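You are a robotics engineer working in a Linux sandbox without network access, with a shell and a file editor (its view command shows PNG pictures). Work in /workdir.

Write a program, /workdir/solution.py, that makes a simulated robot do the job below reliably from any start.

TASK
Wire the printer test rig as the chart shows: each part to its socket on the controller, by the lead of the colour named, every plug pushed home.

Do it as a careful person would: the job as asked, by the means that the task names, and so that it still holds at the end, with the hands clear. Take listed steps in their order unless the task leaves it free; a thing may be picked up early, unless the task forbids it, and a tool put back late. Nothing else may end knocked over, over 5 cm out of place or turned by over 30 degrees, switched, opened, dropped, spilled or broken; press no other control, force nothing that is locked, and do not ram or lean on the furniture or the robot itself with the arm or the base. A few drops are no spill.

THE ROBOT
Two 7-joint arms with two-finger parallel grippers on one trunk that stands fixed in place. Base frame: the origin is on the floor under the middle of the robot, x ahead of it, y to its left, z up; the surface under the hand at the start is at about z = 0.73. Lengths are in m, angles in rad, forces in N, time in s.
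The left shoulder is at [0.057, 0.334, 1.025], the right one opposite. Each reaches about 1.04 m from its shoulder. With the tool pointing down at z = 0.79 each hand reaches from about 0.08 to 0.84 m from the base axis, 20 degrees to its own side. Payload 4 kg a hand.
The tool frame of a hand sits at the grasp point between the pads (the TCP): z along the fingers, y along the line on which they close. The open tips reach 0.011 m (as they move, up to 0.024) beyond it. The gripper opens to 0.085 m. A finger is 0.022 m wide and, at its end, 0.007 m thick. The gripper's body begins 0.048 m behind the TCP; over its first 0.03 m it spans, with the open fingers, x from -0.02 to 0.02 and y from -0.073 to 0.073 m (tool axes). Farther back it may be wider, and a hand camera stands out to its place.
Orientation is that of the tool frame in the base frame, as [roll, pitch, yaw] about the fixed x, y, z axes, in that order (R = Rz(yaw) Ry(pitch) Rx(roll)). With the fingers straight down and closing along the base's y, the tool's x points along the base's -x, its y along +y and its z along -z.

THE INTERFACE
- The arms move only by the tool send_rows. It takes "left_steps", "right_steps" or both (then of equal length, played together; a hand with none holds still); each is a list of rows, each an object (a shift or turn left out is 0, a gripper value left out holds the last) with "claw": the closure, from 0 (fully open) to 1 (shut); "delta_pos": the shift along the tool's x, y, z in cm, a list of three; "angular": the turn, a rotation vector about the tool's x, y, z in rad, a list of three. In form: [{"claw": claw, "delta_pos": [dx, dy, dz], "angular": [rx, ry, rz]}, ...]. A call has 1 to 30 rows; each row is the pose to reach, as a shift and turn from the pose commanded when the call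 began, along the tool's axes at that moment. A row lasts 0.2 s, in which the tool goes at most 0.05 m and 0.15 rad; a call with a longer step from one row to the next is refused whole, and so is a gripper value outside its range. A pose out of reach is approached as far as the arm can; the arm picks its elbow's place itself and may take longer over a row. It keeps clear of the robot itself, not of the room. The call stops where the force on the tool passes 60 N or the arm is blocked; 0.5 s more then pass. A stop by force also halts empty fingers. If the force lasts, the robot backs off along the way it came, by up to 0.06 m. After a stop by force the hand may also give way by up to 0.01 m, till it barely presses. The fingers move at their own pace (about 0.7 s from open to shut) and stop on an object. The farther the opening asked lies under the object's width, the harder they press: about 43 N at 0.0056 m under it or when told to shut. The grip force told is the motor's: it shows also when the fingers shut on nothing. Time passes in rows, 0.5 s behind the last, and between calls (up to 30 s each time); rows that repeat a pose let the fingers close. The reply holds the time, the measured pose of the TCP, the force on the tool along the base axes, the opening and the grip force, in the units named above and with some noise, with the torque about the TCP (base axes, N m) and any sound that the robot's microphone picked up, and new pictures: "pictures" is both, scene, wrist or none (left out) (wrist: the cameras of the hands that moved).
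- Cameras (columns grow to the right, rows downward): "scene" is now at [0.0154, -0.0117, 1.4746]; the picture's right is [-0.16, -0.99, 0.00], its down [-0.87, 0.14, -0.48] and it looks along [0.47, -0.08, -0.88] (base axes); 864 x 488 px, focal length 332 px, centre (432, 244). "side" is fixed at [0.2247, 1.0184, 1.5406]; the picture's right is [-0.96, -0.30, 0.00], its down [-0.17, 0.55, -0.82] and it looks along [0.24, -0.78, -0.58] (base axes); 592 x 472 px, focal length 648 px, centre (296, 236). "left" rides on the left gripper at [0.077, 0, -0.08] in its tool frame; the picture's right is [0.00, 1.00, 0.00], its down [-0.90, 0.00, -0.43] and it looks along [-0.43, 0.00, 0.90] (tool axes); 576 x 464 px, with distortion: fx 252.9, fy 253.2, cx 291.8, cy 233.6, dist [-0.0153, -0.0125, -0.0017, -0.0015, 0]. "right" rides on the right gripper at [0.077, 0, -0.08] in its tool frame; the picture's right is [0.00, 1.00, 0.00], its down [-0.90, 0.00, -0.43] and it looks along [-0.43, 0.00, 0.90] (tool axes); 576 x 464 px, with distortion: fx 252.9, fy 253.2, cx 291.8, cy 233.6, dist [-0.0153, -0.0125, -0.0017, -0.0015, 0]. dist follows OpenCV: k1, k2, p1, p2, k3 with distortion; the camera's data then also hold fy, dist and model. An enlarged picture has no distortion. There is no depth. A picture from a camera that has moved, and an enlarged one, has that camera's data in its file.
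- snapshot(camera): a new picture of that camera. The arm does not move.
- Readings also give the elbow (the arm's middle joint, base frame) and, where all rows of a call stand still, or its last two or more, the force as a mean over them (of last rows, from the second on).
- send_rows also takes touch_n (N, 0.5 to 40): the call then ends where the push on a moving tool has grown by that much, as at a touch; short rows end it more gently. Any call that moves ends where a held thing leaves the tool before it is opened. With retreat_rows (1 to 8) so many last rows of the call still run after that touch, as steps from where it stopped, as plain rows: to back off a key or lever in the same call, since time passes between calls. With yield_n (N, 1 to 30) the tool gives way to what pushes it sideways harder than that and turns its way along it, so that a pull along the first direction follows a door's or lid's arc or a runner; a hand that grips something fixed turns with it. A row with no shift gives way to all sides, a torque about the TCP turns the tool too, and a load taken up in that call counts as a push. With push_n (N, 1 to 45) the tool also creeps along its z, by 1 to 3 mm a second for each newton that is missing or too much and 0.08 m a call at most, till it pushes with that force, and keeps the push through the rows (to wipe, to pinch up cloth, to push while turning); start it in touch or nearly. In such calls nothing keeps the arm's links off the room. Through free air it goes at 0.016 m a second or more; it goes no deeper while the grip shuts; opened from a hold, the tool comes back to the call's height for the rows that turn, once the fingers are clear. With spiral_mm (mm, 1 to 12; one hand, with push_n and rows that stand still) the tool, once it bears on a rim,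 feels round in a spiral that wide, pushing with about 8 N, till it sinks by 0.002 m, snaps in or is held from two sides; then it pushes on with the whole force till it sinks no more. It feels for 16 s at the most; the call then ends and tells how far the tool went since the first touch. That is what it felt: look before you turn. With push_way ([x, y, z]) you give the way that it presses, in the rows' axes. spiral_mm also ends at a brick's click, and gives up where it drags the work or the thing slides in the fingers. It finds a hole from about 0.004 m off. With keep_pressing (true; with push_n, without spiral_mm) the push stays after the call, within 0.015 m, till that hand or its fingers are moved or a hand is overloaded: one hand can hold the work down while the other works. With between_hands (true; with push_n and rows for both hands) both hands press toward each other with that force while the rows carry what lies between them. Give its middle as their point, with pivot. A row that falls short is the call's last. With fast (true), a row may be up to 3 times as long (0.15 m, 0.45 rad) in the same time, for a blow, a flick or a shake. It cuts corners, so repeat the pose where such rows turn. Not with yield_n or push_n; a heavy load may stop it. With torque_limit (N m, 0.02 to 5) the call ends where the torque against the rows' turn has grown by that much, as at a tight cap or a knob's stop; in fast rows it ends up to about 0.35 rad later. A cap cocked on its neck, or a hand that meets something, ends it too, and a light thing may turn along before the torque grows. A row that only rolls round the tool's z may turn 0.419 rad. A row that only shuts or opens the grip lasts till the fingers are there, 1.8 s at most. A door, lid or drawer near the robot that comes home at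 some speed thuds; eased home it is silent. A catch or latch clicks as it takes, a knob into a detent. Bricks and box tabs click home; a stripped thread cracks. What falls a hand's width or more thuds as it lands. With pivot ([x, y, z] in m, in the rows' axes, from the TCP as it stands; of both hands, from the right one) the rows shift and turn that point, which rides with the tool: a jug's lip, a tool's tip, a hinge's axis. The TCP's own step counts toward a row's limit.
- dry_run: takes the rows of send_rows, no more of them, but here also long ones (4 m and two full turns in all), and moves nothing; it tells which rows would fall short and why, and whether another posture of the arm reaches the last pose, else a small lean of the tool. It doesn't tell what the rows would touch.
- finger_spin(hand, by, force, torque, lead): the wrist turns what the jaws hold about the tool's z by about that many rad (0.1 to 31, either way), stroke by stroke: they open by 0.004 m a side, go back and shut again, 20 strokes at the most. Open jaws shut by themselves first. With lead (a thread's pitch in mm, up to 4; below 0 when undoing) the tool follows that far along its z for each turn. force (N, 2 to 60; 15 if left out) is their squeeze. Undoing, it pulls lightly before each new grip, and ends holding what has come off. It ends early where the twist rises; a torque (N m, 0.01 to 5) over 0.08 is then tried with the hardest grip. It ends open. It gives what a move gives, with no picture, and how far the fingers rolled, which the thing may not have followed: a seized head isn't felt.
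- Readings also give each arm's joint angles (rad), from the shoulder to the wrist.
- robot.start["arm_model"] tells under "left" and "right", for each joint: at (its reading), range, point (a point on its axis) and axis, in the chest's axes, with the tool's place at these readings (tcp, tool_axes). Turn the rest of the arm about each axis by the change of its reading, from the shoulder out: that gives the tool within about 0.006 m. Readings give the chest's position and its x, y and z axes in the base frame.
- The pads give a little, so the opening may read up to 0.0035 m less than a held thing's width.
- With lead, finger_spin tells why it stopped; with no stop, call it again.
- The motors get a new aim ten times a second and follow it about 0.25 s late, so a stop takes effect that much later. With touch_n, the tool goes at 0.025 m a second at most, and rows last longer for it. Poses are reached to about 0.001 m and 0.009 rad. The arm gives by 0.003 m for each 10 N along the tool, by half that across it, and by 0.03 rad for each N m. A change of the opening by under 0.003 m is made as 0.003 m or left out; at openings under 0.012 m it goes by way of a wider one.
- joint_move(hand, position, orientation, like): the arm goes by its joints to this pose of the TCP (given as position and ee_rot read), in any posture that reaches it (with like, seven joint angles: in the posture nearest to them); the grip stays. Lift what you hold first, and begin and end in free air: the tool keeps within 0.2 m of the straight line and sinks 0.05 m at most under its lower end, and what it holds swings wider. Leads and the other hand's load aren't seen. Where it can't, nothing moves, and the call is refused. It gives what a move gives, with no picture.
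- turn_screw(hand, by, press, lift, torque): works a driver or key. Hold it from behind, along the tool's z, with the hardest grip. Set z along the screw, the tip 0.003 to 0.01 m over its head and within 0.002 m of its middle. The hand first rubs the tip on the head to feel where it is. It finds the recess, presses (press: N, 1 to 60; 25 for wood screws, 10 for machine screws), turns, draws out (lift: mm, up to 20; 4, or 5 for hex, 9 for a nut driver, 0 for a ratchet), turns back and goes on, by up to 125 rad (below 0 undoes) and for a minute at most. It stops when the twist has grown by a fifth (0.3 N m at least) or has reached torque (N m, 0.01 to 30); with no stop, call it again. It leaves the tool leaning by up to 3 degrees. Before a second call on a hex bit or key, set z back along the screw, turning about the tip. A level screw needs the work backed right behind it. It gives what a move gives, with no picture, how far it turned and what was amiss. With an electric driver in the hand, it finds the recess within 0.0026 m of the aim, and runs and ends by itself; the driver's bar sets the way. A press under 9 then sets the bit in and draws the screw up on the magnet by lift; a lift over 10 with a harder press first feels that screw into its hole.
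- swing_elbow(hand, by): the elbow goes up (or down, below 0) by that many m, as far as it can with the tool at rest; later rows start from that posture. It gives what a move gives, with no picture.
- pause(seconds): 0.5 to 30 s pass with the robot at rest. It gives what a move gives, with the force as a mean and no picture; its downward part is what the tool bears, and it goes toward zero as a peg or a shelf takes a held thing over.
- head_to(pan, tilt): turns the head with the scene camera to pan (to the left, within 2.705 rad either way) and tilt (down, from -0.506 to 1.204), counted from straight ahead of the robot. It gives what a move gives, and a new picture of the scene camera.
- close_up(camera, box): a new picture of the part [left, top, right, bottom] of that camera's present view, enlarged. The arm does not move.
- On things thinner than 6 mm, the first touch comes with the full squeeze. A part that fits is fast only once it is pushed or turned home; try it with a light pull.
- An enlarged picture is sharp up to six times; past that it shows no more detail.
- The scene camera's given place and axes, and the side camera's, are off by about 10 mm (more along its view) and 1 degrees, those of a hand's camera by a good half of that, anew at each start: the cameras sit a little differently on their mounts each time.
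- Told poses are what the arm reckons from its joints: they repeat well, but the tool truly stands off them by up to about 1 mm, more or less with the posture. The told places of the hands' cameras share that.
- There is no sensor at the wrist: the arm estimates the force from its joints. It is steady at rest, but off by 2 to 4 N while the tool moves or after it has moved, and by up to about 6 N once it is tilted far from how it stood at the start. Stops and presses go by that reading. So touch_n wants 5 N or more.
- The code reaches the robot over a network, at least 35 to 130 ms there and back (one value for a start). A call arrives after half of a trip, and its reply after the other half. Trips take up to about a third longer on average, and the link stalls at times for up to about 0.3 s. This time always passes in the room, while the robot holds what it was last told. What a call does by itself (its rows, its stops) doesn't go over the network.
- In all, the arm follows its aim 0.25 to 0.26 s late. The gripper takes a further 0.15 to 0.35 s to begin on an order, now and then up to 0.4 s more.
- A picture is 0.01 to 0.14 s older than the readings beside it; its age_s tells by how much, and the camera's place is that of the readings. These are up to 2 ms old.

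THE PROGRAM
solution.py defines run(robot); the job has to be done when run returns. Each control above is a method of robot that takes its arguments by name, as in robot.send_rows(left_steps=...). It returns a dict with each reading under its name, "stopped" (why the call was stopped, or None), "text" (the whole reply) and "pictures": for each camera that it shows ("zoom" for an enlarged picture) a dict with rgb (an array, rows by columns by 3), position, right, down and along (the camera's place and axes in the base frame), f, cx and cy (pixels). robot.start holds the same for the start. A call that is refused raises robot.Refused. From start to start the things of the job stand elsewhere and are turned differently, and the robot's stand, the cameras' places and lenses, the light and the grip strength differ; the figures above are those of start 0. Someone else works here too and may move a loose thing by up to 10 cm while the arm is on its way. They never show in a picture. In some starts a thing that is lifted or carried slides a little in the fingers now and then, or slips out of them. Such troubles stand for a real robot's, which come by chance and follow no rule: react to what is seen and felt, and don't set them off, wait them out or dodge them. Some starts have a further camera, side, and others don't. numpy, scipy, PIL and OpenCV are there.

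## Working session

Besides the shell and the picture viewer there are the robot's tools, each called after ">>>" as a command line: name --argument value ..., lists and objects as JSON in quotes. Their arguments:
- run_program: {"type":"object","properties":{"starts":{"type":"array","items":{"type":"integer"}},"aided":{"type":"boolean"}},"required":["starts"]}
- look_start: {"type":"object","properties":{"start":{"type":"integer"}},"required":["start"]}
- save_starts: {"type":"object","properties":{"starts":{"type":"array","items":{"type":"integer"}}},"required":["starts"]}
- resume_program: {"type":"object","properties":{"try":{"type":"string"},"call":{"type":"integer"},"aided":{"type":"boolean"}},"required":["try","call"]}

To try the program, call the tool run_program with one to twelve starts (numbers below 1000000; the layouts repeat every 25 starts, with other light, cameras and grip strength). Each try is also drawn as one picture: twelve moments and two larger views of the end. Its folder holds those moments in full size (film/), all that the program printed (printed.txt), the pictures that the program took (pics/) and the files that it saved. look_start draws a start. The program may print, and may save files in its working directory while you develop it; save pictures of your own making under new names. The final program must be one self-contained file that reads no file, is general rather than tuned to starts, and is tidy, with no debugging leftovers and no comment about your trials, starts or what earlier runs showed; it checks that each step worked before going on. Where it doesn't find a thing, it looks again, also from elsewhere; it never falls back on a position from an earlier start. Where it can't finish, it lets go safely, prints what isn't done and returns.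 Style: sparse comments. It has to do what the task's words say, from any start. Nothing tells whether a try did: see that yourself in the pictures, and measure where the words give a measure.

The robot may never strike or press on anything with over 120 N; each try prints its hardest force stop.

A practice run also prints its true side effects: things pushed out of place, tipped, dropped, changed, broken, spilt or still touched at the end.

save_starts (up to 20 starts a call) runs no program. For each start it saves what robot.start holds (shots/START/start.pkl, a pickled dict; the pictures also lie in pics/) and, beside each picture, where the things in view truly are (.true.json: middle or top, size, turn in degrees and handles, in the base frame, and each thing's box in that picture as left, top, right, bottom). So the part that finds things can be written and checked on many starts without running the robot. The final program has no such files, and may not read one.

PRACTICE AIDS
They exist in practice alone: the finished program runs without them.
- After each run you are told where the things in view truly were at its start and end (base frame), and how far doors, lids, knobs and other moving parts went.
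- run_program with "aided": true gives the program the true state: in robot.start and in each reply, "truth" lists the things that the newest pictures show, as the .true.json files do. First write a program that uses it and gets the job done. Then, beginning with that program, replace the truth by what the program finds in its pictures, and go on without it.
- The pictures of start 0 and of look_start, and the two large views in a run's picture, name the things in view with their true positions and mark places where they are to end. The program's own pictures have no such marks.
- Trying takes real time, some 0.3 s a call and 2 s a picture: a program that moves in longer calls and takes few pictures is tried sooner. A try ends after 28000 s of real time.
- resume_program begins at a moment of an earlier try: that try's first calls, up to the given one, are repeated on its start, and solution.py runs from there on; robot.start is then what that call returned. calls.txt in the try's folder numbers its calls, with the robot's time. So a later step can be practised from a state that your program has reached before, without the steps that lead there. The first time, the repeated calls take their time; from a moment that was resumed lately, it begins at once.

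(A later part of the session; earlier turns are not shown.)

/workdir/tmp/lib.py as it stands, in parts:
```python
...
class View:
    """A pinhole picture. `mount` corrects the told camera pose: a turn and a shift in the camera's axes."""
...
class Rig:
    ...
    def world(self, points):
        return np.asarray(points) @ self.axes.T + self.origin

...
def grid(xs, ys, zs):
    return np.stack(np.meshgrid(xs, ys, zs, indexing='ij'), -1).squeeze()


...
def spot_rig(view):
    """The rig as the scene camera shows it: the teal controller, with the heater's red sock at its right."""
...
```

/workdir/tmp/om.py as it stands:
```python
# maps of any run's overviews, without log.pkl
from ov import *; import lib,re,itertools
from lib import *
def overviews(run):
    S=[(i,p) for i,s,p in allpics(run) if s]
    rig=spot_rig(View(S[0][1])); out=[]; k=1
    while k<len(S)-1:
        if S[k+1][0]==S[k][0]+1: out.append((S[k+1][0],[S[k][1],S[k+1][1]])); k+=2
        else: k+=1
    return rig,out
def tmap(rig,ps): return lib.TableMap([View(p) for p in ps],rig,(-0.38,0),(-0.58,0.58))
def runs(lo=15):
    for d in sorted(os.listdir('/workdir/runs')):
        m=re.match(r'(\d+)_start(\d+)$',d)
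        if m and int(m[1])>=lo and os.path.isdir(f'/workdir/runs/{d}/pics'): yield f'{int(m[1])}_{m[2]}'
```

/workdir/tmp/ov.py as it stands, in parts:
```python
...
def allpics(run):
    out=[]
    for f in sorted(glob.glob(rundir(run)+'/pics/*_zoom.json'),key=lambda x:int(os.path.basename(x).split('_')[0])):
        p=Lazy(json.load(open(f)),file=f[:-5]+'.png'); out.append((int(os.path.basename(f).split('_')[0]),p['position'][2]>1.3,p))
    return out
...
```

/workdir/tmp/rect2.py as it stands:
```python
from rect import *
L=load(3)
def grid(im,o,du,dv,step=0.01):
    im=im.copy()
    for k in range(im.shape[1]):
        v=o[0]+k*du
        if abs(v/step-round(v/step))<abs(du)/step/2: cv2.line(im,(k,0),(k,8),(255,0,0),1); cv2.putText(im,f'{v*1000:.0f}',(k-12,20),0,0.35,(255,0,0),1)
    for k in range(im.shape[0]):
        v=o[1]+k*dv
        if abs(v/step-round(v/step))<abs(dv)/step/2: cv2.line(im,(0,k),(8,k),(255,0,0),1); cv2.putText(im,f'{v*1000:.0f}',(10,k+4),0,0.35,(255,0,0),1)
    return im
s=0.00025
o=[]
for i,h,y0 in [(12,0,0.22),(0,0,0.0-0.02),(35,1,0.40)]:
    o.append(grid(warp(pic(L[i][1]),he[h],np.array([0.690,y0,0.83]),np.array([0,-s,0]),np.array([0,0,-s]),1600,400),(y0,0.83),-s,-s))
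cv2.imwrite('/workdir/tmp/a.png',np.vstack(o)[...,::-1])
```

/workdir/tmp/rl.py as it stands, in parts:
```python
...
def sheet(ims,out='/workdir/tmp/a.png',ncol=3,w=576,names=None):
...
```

>>> run_program --starts '[18,19,20,21,22,23,24]'

```text
start 18: the program ran to its end; ended at 1065 s after 659 calls; force stops 0; side effects: none; picture: runs/033_start18/film.png
truly, at the start (base frame, m): blue test lead middle [0.836, 0.08, 0.733]; blue lead plug middle [0.735, 0.053, 0.737], turned 84.0 degrees; blue lead plug middle [0.743, 0.129, 0.737], turned 84.0 degrees; red test lead middle [0.803, -0.025, 0.733]; red lead plug middle [0.703, -0.065, 0.737], turned 92.0 degrees; red lead plug middle [0.701, 0.011, 0.737], turned 92.0 degrees; green test lead middle [0.846, -0.317, 0.733]; green lead plug middle [0.739, -0.316, 0.737], turned 69.0 degrees; green lead plug middle [0.767, -0.245, 0.737], turned 69.0 degrees; yellow test lead middle [0.839, 0.394, 0.733]; yellow lead plug middle [0.744, 0.347, 0.737], turned 95.0 degrees; yellow lead plug middle [0.736, 0.422, 0.737], turned 96.0 degrees; purple test lead middle [0.867, 0.201, 0.733]; purple lead plug middle [0.763, 0.174, 0.737], turned 84.0 degrees; purple lead plug middle [0.771, 0.25, 0.737], turned 84.0 degrees; orange test lead middle [0.845, -0.142, 0.733]
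truly, at the end (base frame, m): blue test lead middle [0.698, -0.178, 0.755]; blue lead plug middle [0.623, -0.07, 0.762], turned 89.0 degrees; blue lead plug middle [0.622, -0.285, 0.758], turned 90.0 degrees; red test lead middle [0.701, -0.102, 0.745]; red lead plug middle [0.621, -0.215, 0.762], turned 90.0 degrees; red lead plug middle [0.621, 0.01, 0.762], turned 89.0 degrees; green test lead middle [0.705, -0.085, 0.748]; green lead plug middle [0.621, -0.03, 0.762], turned 90.0 degrees; green lead plug middle [0.621, -0.145, 0.762], turned 91.0 degrees; yellow test lead middle [0.703, 0.149, 0.748]; yellow lead plug middle [0.621, 0.205, 0.762], turned 90.0 degrees; yellow lead plug middle [0.621, 0.09, 0.762], turned 91.0 degrees; purple test lead middle [0.701, 0.163, 0.744]; purple lead plug middle [0.621, 0.05, 0.762], turned 91.0 degrees; purple lead plug middle [0.621, 0.275, 0.762], turned 89.0 degrees; orange test lead middle [0.699, 0.237, 0.755]
All six leads are wired and every plug is home.

start 19: the program ran to its end; ended at 1003 s after 639 calls; force stops 0; side effects: none; picture: runs/033_start19/film.png
truly, at the start (base frame, m): blue test lead middle [0.522, -0.196, 0.733]; blue lead plug middle [0.625, -0.175, 0.737], turned -100.0 degrees; blue lead plug middle [0.612, -0.25, 0.737], turned -100.0 degrees; red test lead middle [0.488, -0.005, 0.733]; red lead plug middle [0.591, -0.035, 0.737], turned -127.0 degrees; red lead plug middle [0.546, -0.095, 0.737], turned -127.0 degrees; green test lead middle [0.509, 0.197, 0.733]; green lead plug middle [0.589, 0.269, 0.737], turned -69.0 degrees; green lead plug middle [0.616, 0.198, 0.737], turned -69.0 degrees; yellow test lead middle [0.469, -0.526, 0.733];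 yellow lead plug middle [0.537, -0.443, 0.737], turned -60.0 degrees; yellow lead plug middle [0.575, -0.509, 0.737], turned -60.0 degrees; purple test lead middle [0.42, -0.243, 0.733]; purple lead plug middle [0.519, -0.202, 0.737], turned -88.0 degrees; purple lead plug middle [0.521, -0.278, 0.737], turned -89.0 degrees; orange test lead middle [0.48, 0.094, 0.733]
truly, at the end (base frame, m): blue test lead middle [0.602, 0.078, 0.755]; blue lead plug middle [0.677, -0.03, 0.762], turned -91.0 degrees; blue lead plug middle [0.678, 0.185, 0.758], turned -90.0 degrees; red test lead middle [0.598, 0.003, 0.745]; red lead plug middle [0.679, 0.114, 0.762], turned -90.0 degrees; red lead plug middle [0.678, -0.11, 0.762], turned -91.0 degrees; green test lead middle [0.594, -0.016, 0.75]; green lead plug middle [0.679, -0.07, 0.762], turned -90.0 degrees; green lead plug middle [0.679, 0.044, 0.762], turned -90.0 degrees; yellow test lead middle [0.596, -0.249, 0.748]; yellow lead plug middle [0.679, -0.305, 0.762], turned -90.0 degrees; yellow lead plug middle [0.678, -0.19, 0.762], turned -89.0 degrees; purple test lead middle [0.599, -0.263, 0.744]; purple lead plug middle [0.679, -0.15, 0.762], turned -90.0 degrees; purple lead plug middle [0.679, -0.375, 0.762], turned -91.0 degrees; orange test lead middle [0.601, -0.338, 0.755]
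All six leads are wired and every plug is home.

start 20: the program ran to its end; ended at 1204 s after 769 calls; force stops 0; side effects: none; picture: runs/033_start20/film.png
truly, at the start (base frame, m): blue test lead middle [0.777, 0.104, 0.733]; blue lead plug middle [0.677, 0.071, 0.737], turned 88.0 degrees; blue lead plug middle [0.681, 0.147, 0.737], turned 88.0 degrees; red test lead middle [0.786, -0.048, 0.733]; red lead plug middle [0.68, -0.06, 0.737], turned 76.0 degrees; red lead plug middle [0.699, 0.014, 0.737], turned 76.0 degrees; green test lead middle [0.865, -0.228, 0.734]; green lead plug middle [0.812, -0.318, 0.737], turned 125.0 degrees; green lead plug middle [0.761, -0.26, 0.737], turned 130.0 degrees; yellow test lead middle [0.803, 0.323, 0.734]; yellow lead plug middle [0.702, 0.352, 0.737], turned 54.0 degrees; yellow lead plug middle [0.743, 0.413, 0.737], turned 53.0 degrees; purple test lead middle [0.811, 0.286, 0.733]; purple lead plug middle [0.721, 0.227, 0.737], turned 103.0 degrees; purple lead plug middle [0.708, 0.296, 0.737], turned 108.0 degrees; orange test lead middle [0.868, -0.199, 0.734]
truly, at the end (base frame, m): blue test lead middle [0.698, -0.178, 0.755]; blue lead plug middle [0.622, -0.07, 0.762], turned 89.0 degrees; blue lead plug middle [0.622, -0.285, 0.758], turned 90.0 degrees; red test lead middle [0.701, -0.102, 0.744]; red lead plug middle [0.621, -0.215, 0.762], turned 90.0 degrees; red lead plug middle [0.621, 0.01, 0.762], turned 90.0 degrees; green test lead middle [0.705, -0.083, 0.748]; green lead plug middle [0.621, -0.03, 0.762], turned 89.0 degrees; green lead plug middle [0.621, -0.145, 0.762], turned 90.0 degrees; yellow test lead middle [0.705, 0.156, 0.751]; yellow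 lead plug middle [0.621, 0.204, 0.762], turned 88.0 degrees; yellow lead plug middle [0.621, 0.09, 0.762], turned 90.0 degrees; purple test lead middle [0.696, 0.161, 0.751]; purple lead plug middle [0.621, 0.275, 0.762], turned 89.0 degrees; purple lead plug middle [0.621, 0.05, 0.762], turned 90.0 degrees; orange test lead middle [0.699, 0.238, 0.753]
Setback: the fingers met something beside the blue plug
All six leads are wired and every plug is home.

start 21: the program ran to its end; ended at 1006 s after 620 calls; force stops 0; side effects: none; picture: runs/033_start21/film.png
truly, at the start (base frame, m): blue test lead middle [0.471, -0.037, 0.733]; blue lead plug middle [0.576, -0.043, 0.737], turned -114.0 degrees; blue lead plug middle [0.544, -0.112, 0.737], turned -114.0 degrees; red test lead middle [0.5, 0.079, 0.733]; red lead plug middle [0.607, 0.095, 0.737], turned -103.0 degrees; red lead plug middle [0.589, 0.021, 0.737], turned -103.0 degrees; green test lead middle [0.418, 0.345, 0.733]; green lead plug middle [0.522, 0.32, 0.737], turned -124.0 degrees; green lead plug middle [0.479, 0.257, 0.737], turned -124.0 degrees; yellow test lead middle [0.499, -0.356, 0.733]; yellow lead plug middle [0.603, -0.334, 0.737], turned -99.0 degrees; yellow lead plug middle [0.591, -0.409, 0.737], turned -99.0 degrees; purple test lead middle [0.497, -0.169, 0.733]; purple lead plug middle [0.604, -0.161, 0.737], turned -107.0 degrees; purple lead plug middle [0.582, -0.234, 0.737], turned -107.0 degrees; orange test lead middle [0.469, 0.169, 0.733]
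truly, at the end (base frame, m): blue test lead middle [0.603, 0.177, 0.755]; blue lead plug middle [0.678, 0.07, 0.762], turned -90.0 degrees; blue lead plug middle [0.678, 0.285, 0.758], turned -90.0 degrees; red test lead middle [0.599, 0.102, 0.745]; red lead plug middle [0.68, 0.214, 0.762], turned -90.0 degrees; red lead plug middle [0.679, -0.01, 0.762], turned -90.0 degrees; green test lead middle [0.594, 0.084, 0.75]; green lead plug middle [0.679, 0.029, 0.762], turned -90.0 degrees; green lead plug middle [0.679, 0.144, 0.762], turned -90.0 degrees; yellow test lead middle [0.596, -0.149, 0.748]; yellow lead plug middle [0.679, -0.205, 0.762], turned -90.0 degrees; yellow lead plug middle [0.679, -0.09, 0.762], turned -90.0 degrees; purple test lead middle [0.599, -0.162, 0.745]; purple lead plug middle [0.679, -0.05, 0.762], turned -90.0 degrees; purple lead plug middle [0.679, -0.275, 0.762], turned -90.0 degrees; orange test lead middle [0.601, -0.238, 0.755]
All six leads are wired and every plug is home.

start 22: the program ran to its end; ended at 1034 s after 673 calls; force stops 0; side effects: none; picture: runs/033_start22/film.png
truly, at the start (base frame, m): blue test lead middle [0.805, 0.144, 0.733]; blue lead plug middle [0.741, 0.063, 0.737], turned 119.0 degrees; blue lead plug middle [0.7, 0.128, 0.737], turned 118.0 degrees; red test lead middle [0.787, -0.06, 0.733]; red lead plug middle [0.687, -0.098, 0.737], turned 90.0 degrees; red lead plug middle [0.687, -0.022, 0.737], turned 90.0 degrees; green test lead middle [0.787, -0.35, 0.733]; green lead plug middle [0.681, -0.339, 0.737], turned 63.0 degrees; green lead plug middle [0.715, -0.271, 0.737], turned 63.0 degrees; yellow test lead middle [0.817, 0.324, 0.733]; yellow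 lead plug middle [0.711, 0.334, 0.737], turned 64.0 degrees; yellow lead plug middle [0.744, 0.402, 0.737], turned 64.0 degrees; purple test lead middle [0.83, 0.19, 0.734]; purple lead plug middle [0.724, 0.184, 0.737], turned 72.0 degrees; purple lead plug middle [0.746, 0.256, 0.737], turned 73.0 degrees; orange test lead middle [0.786, -0.171, 0.733]
truly, at the end (base frame, m): blue test lead middle [0.698, -0.178, 0.756]; blue lead plug middle [0.622, -0.07, 0.762], turned 89.0 degrees; blue lead plug middle [0.622, -0.285, 0.758], turned 90.0 degrees; red test lead middle [0.702, -0.102, 0.745]; red lead plug middle [0.621, -0.215, 0.762], turned 91.0 degrees; red lead plug middle [0.621, 0.01, 0.762], turned 89.0 degrees; green test lead middle [0.705, -0.084, 0.748]; green lead plug middle [0.621, -0.03, 0.762], turned 90.0 degrees; green lead plug middle [0.621, -0.145, 0.762], turned 92.0 degrees; yellow test lead middle [0.703, 0.148, 0.748]; yellow lead plug middle [0.621, 0.205, 0.762], turned 89.0 degrees; yellow lead plug middle [0.621, 0.09, 0.762], turned 90.0 degrees; purple test lead middle [0.701, 0.162, 0.744]; purple lead plug middle [0.621, 0.05, 0.762], turned 91.0 degrees; purple lead plug middle [0.621, 0.274, 0.762], turned 88.0 degrees; orange test lead middle [0.699, 0.238, 0.755]
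All six leads are wired and every plug is home.

start 23: the program ran to its end; ended at 1030 s after 678 calls; force stops 0; side effects: none; picture: runs/033_start23/film.png
truly, at the start (base frame, m): blue test lead middle [0.826, 0.108, 0.733]; blue lead plug middle [0.725, 0.08, 0.737], turned 85.0 degrees; blue lead plug middle [0.732, 0.155, 0.737], turned 85.0 degrees; red test lead middle [0.792, -0.024, 0.733]; red lead plug middle [0.705, -0.088, 0.737], turned 105.0 degrees; red lead plug middle [0.685, -0.014, 0.737], turned 105.0 degrees; green test lead middle [0.793, -0.313, 0.733]; green lead plug middle [0.695, -0.356, 0.737], turned 93.0 degrees; green lead plug middle [0.691, -0.28, 0.737], turned 93.0 degrees; yellow test lead middle [0.854, 0.3, 0.733]; yellow lead plug middle [0.764, 0.243, 0.737], turned 101.0 degrees; yellow lead plug middle [0.749, 0.318, 0.737], turned 101.0 degrees; purple test lead middle [0.776, 0.288, 0.74]; purple lead plug middle [0.683, 0.24, 0.737], turned 96.0 degrees; purple lead plug middle [0.675, 0.316, 0.737], turned 96.0 degrees; orange test lead middle [0.835, -0.179, 0.733]
truly, at the end (base frame, m): blue test lead middle [0.699, -0.178, 0.755]; blue lead plug middle [0.623, -0.07, 0.762], turned 89.0 degrees; blue lead plug middle [0.622, -0.285, 0.758], turned 90.0 degrees; red test lead middle [0.701, -0.103, 0.744]; red lead plug middle [0.621, -0.215, 0.762], turned 90.0 degrees; red lead plug middle [0.621, 0.01, 0.762], turned 89.0 degrees; green test lead middle [0.705, -0.084, 0.748]; green lead plug middle [0.621, -0.03, 0.762], turned 90.0 degrees; green lead plug middle [0.621, -0.145, 0.762], turned 91.0 degrees; yellow test lead middle [0.717, 0.147, 0.745]; yellow lead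 plug middle [0.621, 0.09, 0.762], turned 91.0 degrees; yellow lead plug middle [0.621, 0.205, 0.762], turned 90.0 degrees; purple test lead middle [0.7, 0.163, 0.746]; purple lead plug middle [0.621, 0.05, 0.762], turned 91.0 degrees; purple lead plug middle [0.621, 0.275, 0.762], turned 90.0 degrees; orange test lead middle [0.699, 0.239, 0.757]
All six leads are wired and every plug is home.

start 24: the program ran to its end; ended at 1027 s after 671 calls; force stops 0; side effects: none; picture: runs/033_start24/film.png
truly, at the start (base frame, m): blue test lead middle [0.812, 0.109, 0.733]; blue lead plug middle [0.732, 0.042, 0.737], turned 109.0 degrees; blue lead plug middle [0.707, 0.113, 0.737], turned 109.0 degrees; red test lead middle [0.803, -0.006, 0.733]; red lead plug middle [0.734, -0.088, 0.737], turned 119.0 degrees; red lead plug middle [0.697, -0.021, 0.737], turned 119.0 degrees; green test lead middle [0.87, -0.334, 0.733]; green lead plug middle [0.764, -0.35, 0.737], turned 78.0 degrees; green lead plug middle [0.781, -0.275, 0.737], turned 78.0 degrees; yellow test lead middle [0.855, 0.358, 0.733]; yellow lead plug middle [0.758, 0.315, 0.737], turned 93.0 degrees; yellow lead plug middle [0.753, 0.391, 0.737], turned 93.0 degrees; purple test lead middle [0.794, 0.23, 0.733]; purple lead plug middle [0.698, 0.182, 0.737], turned 95.0 degrees; purple lead plug middle [0.691, 0.258, 0.737], turned 95.0 degrees; orange test lead middle [0.815, -0.154, 0.733]
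truly, at the end (base frame, m): blue test lead middle [0.697, -0.178, 0.755]; blue lead plug middle [0.622, -0.07, 0.762], turned 89.0 degrees; blue lead plug middle [0.622, -0.285, 0.758], turned 90.0 degrees; red test lead middle [0.701, -0.103, 0.745]; red lead plug middle [0.621, -0.215, 0.762], turned 90.0 degrees; red lead plug middle [0.621, 0.01, 0.762], turned 90.0 degrees; green test lead middle [0.706, -0.085, 0.75]; green lead plug middle [0.621, -0.03, 0.762], turned 90.0 degrees; green lead plug middle [0.621, -0.145, 0.762], turned 90.0 degrees; yellow test lead middle [0.704, 0.148, 0.748]; yellow lead plug middle [0.621, 0.205, 0.762], turned 89.0 degrees; yellow lead plug middle [0.621, 0.09, 0.762], turned 90.0 degrees; purple test lead middle [0.701, 0.163, 0.744]; purple lead plug middle [0.621, 0.05, 0.762], turned 91.0 degrees; purple lead plug middle [0.621, 0.275, 0.762], turned 89.0 degrees; orange test lead middle [0.699, 0.239, 0.754]
All six leads are wired and every plug is home.
```

```bash
cd /workdir; md5sum solution.py; ls runs/033_start18 runs/033_start18/film; ls runs/033_start18/pics | head -12; ls runs/033_start18/pics | tail -6; cat tmp/ov.py | head -30
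```

```text
00427311acf557056026f72e0aab5b6b  solution.py
runs/033_start18:
calls.txt
film
film.png
pics
printed.txt
solution.py

runs/033_start18/film:
00_0s.png
01_36s.png
02_63s.png
03_106s.png
04_152s.png
05_244s.png
06_315s.png
07_450s.png
08_631s.png
09_839s.png
10_936s.png
11_1065s.png
000_left.json
000_left.png
000_right.json
000_right.png
000_scene.json
000_scene.png
000_side.json
000_side.png
006_scene.json
006_scene.png
007_zoom.json
007_zoom.png
706_zoom.json
706_zoom.png
709_zoom.json
709_zoom.png
710_zoom.json
710_zoom.png
# ov.py run ncol width lo hi [h] : stitched overviews (or hand pictures with h) of a run without log.pkl
import sys,json; sys.path.insert(0,'/workdir/tmp')
from rl import *; from lib import View,grid
def allpics(run):
    out=[]
    for f in sorted(glob.glob(rundir(run)+'/pics/*_zoom.json'),key=lambda x:int(os.path.basename(x).split('_')[0])):
        p=Lazy(json.load(open(f)),file=f[:-5]+'.png'); out.append((int(os.path.basename(f).split('_')[0]),p['position'][2]>1.3,p))
    return out
if __name__=='__main__':
    run,ncol,w,lo,hi=sys.argv[1],*map(int,sys.argv[2:6]); A=allpics(run); ims=[];names=[]
    if len(sys.argv)>6 and sys.argv[6]=='h':
        for i,s,p in A:
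            if not s and lo<=i<=hi: ims.append(p['rgb']); names.append(i)
    else:
        S=[(i,p) for i,s,p in A if s][1:]
        for (i,p),(k,q) in zip(S,S[1:]):
            if k==i+1 and lo<=i<=hi:
                vs=[View(p),View(q)]; mid=np.mean([v.cast(np.array(v.rgb.shape[1::-1])/2,0.737) for v in vs],0)
                g=grid(mid[0]+np.arange(0.24,-0.14,-0.001),mid[1]+np.arange(0.46,-0.46,-0.001),[0.737]); im=np.zeros(g.shape,np.uint8)
                for v in vs: m=v.covers(g,1); im[m]=v.sample(g)[m]
                ims.append(im); names.append(i)
    print(names); sheet(ims,ncol=ncol,w=w,names=names)
```

View /workdir/runs/033_start20/film.png

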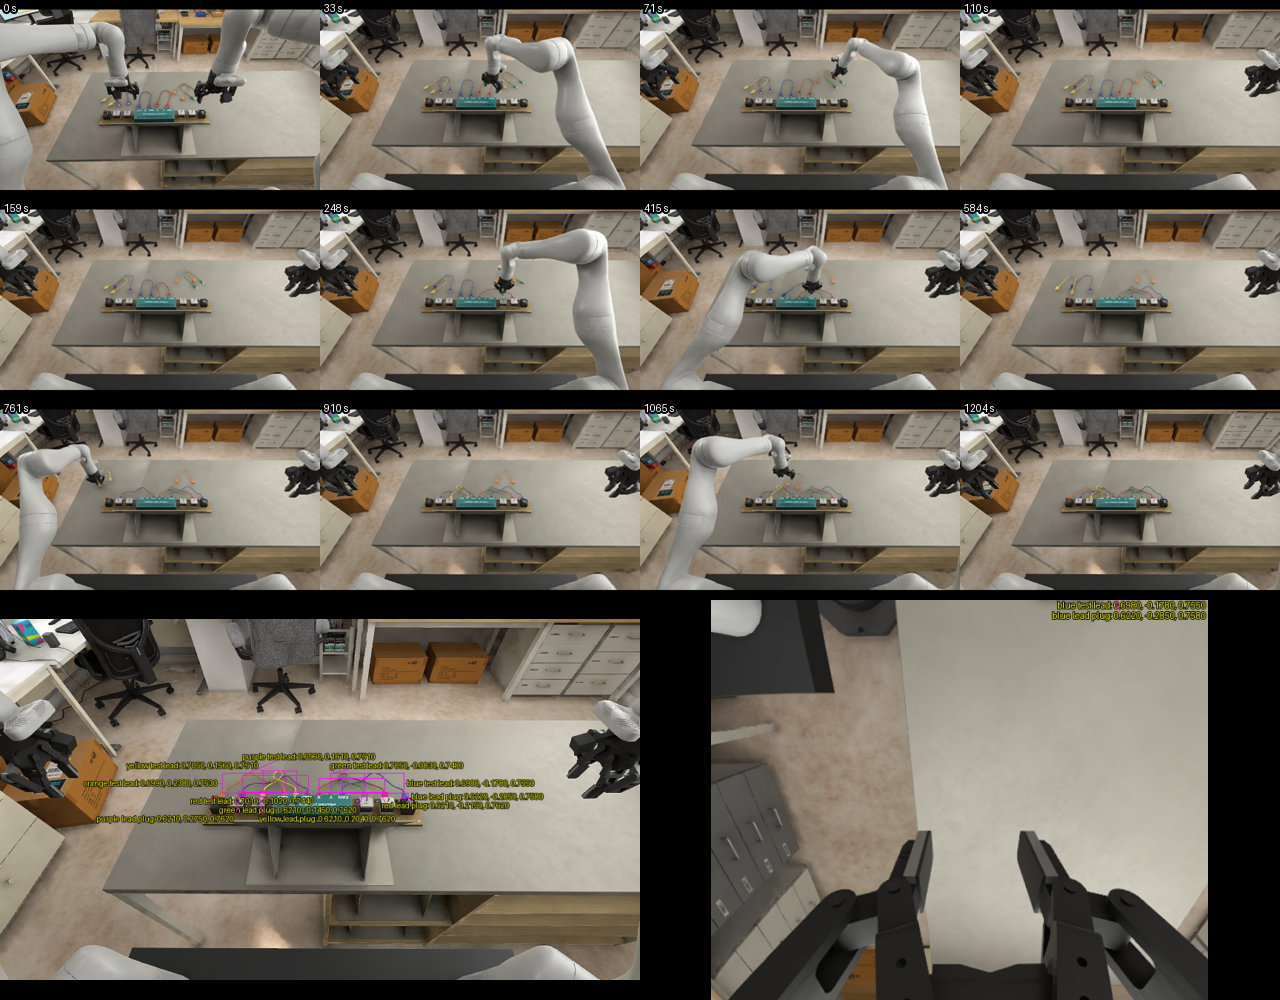

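```bash
cd /workdir/tmp; cat > q10.py <<'EOF'
from om import *
ims=[];names=[]
for s in sys.argv[1:]:
    A=allpics(s); H=[(i,p) for i,sc,p in A if not sc]
    rig=spot_rig(View([p for i,sc,p in A if sc][0]))
    g=rig.world(grid(np.arange(0.24,0.05,-0.0005),np.arange(0.16,-0.16,-0.0005),[0.0]))
    ims.append(H[0][1]['rgb']); names.append(f'{s} {H[0][0]}')
sheet(ims,ncol=4,w=480,names=names)
EOF
python3 q10.py 33_18 33_19 33_20 33_21 33_22 33_23 33_24
```

```text
(no output)
```

View /workdir/tmp/a.png

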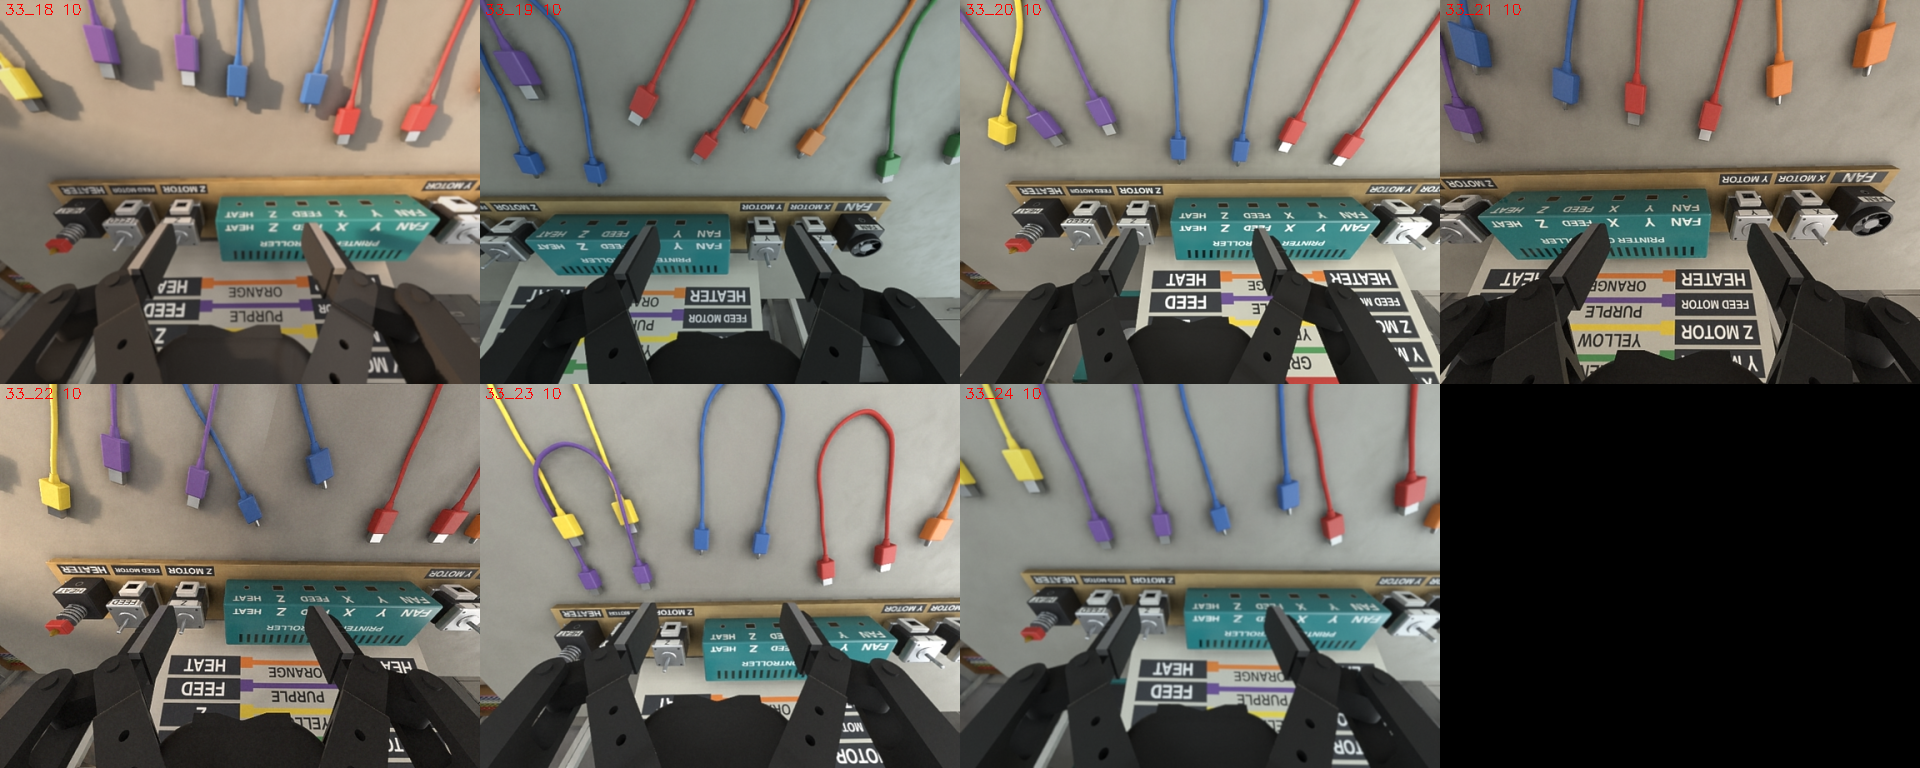

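```bash
cd /workdir/tmp; grep -l -i chart *.py; head -20 rect4.py; for s in 18 19 20 21 22 23 24; do ls ../runs/033_start$s/pics | grep -c "000_side.png"; done; python3 - <<'EOF'
from rl import *
ims=[];names=[]
for s in (18,19,20,21,22,23,24):
    for c in ('side','left','right','scene'):
        f=f'/workdir/runs/033_start{s}/pics/000_{c}.png'
        if os.path.exists(f) and (c!='scene' or s in (19,21)): ims.append(cv2.imread(f)[...,::-1]); names.append(f'{s} {c}')
sheet(ims,ncol=5,w=380,names=names)
EOF
```

```text
rect3.py
rect4.py
from rect import *
from rect2 import grid
L=load(3)
s=0.00025
o=[]
for i,h,y0,z in [(20,0,-0.0,0.743),(49,1,0.42,0.742),(18,0,0.2,0.793)]:
    o.append(grid(warp(pic(L[i][1]),he[h],np.array([0.785,y0,z]),np.array([0,-s,0]),np.array([-s,0,0]),1600,520),(y0,0.785),-s,-s))
cv2.imwrite('/workdir/tmp/a.png',np.vstack(o)[...,::-1])
# chart plane
def g(a): return cv2.cvtColor(a,cv2.COLOR_RGB2GRAY).astype(float).ravel()
best=[]
for x0 in np.arange(0.76,0.84,0.003):
    for t in np.radians(np.arange(20,42,1.)):
        up=np.array([np.sin(t),0,np.cos(t)]); o=np.array([x0,0.1,0.73])+up*0.2
        a=warp(pic(L[12][1]),he[0],o,np.array([0,-.002,0]),-up*.002,70,60); b=warp(pic(L[7][1]),he[0],o,np.array([0,-.002,0]),-up*.002,70,60); c=warp(pic(L[15][1]),he[0],o,np.array([0,-.002,0]),-up*.002,70,60)
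        best.append((np.corrcoef(g(a),g(b))[0,1]+np.corrcoef(g(a),g(c))[0,1],x0,np.degrees(t)))
print(sorted(best)[-5:])
_,x0,t=max(best); t=np.radians(t); up=np.array([np.sin(t),0,np.cos(t)])
L2=load(2); s=0.0006
a=grid(warp(pic(L2[1][1]),np.zeros(6),np.array([x0,0.3,0.73])+up*0.34,np.array([0,-s,0]),-up*s,880,580),(0.3,0.34),-s,-s,0.02)
1
1
1
1
1
1
1
```

View /workdir/tmp/a.png

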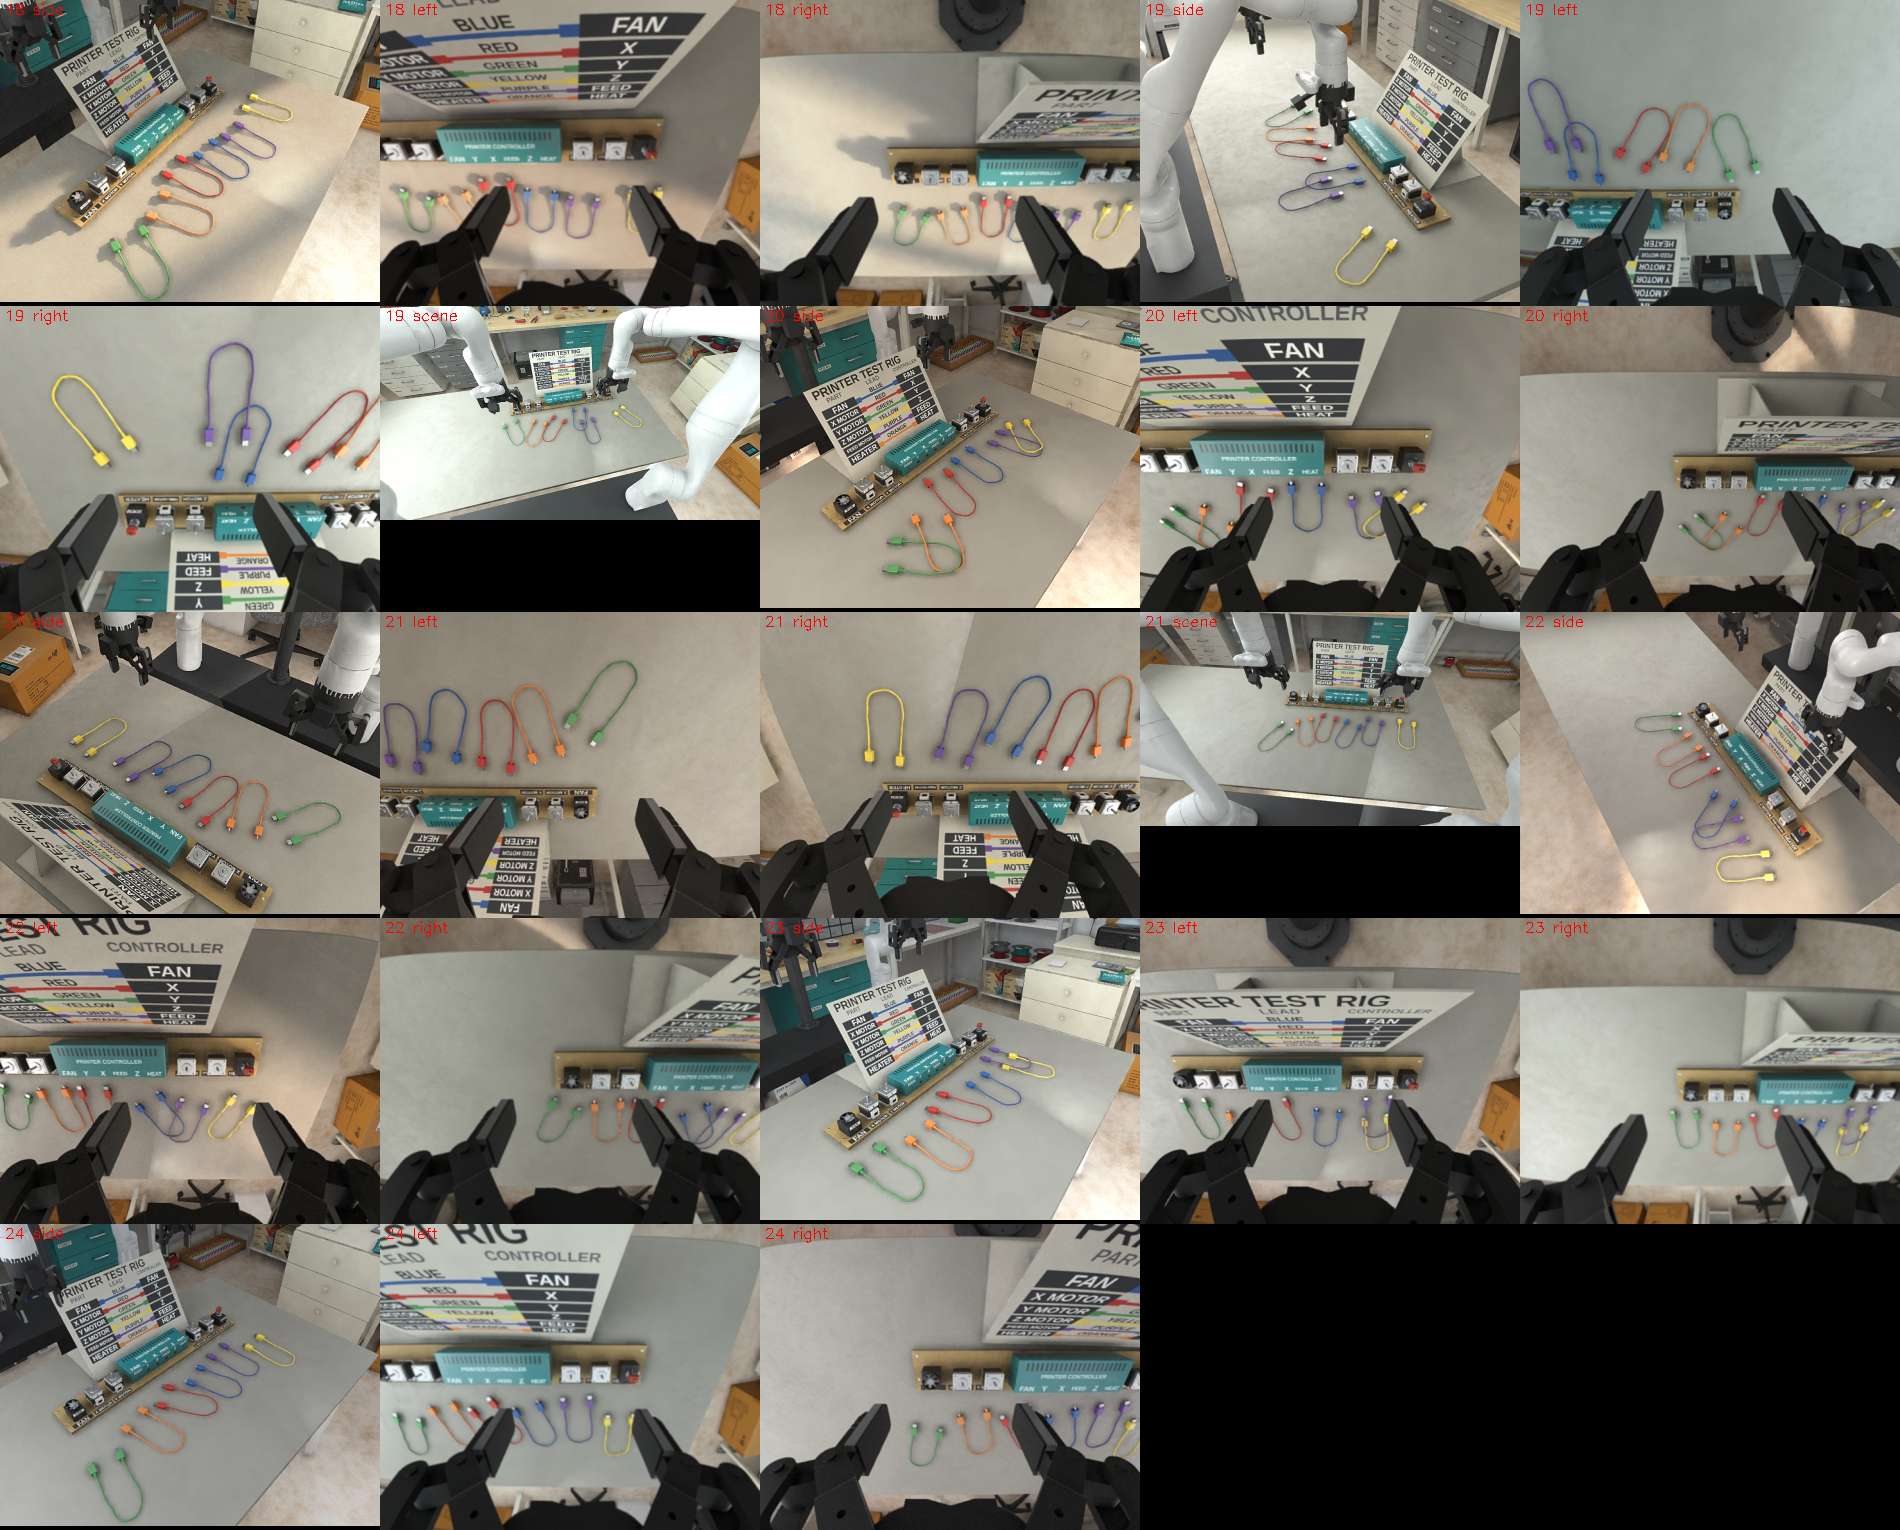

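```bash
cd /workdir/tmp; cat > q11.py <<'EOF'
from om import *
ims=[];names=[]
for s in sys.argv[1:]:
    H=[(i,p) for i,sc,p in allpics(s) if not sc][-24:]
    for k in (1,7):
        im=H[k][1]['rgb']; h,w=im.shape[:2]; ims.append(im[h//6:h-h//8,w//5:w-w//5]); names.append(f'{s} {H[k][0]}')
sheet(ims,ncol=8 if len(ims)>12 else 6,w=220,names=names)
EOF
python3 q11.py 33_18 33_19 33_20 33_21 33_22 33_23 33_24
```

```text
(no output)
```

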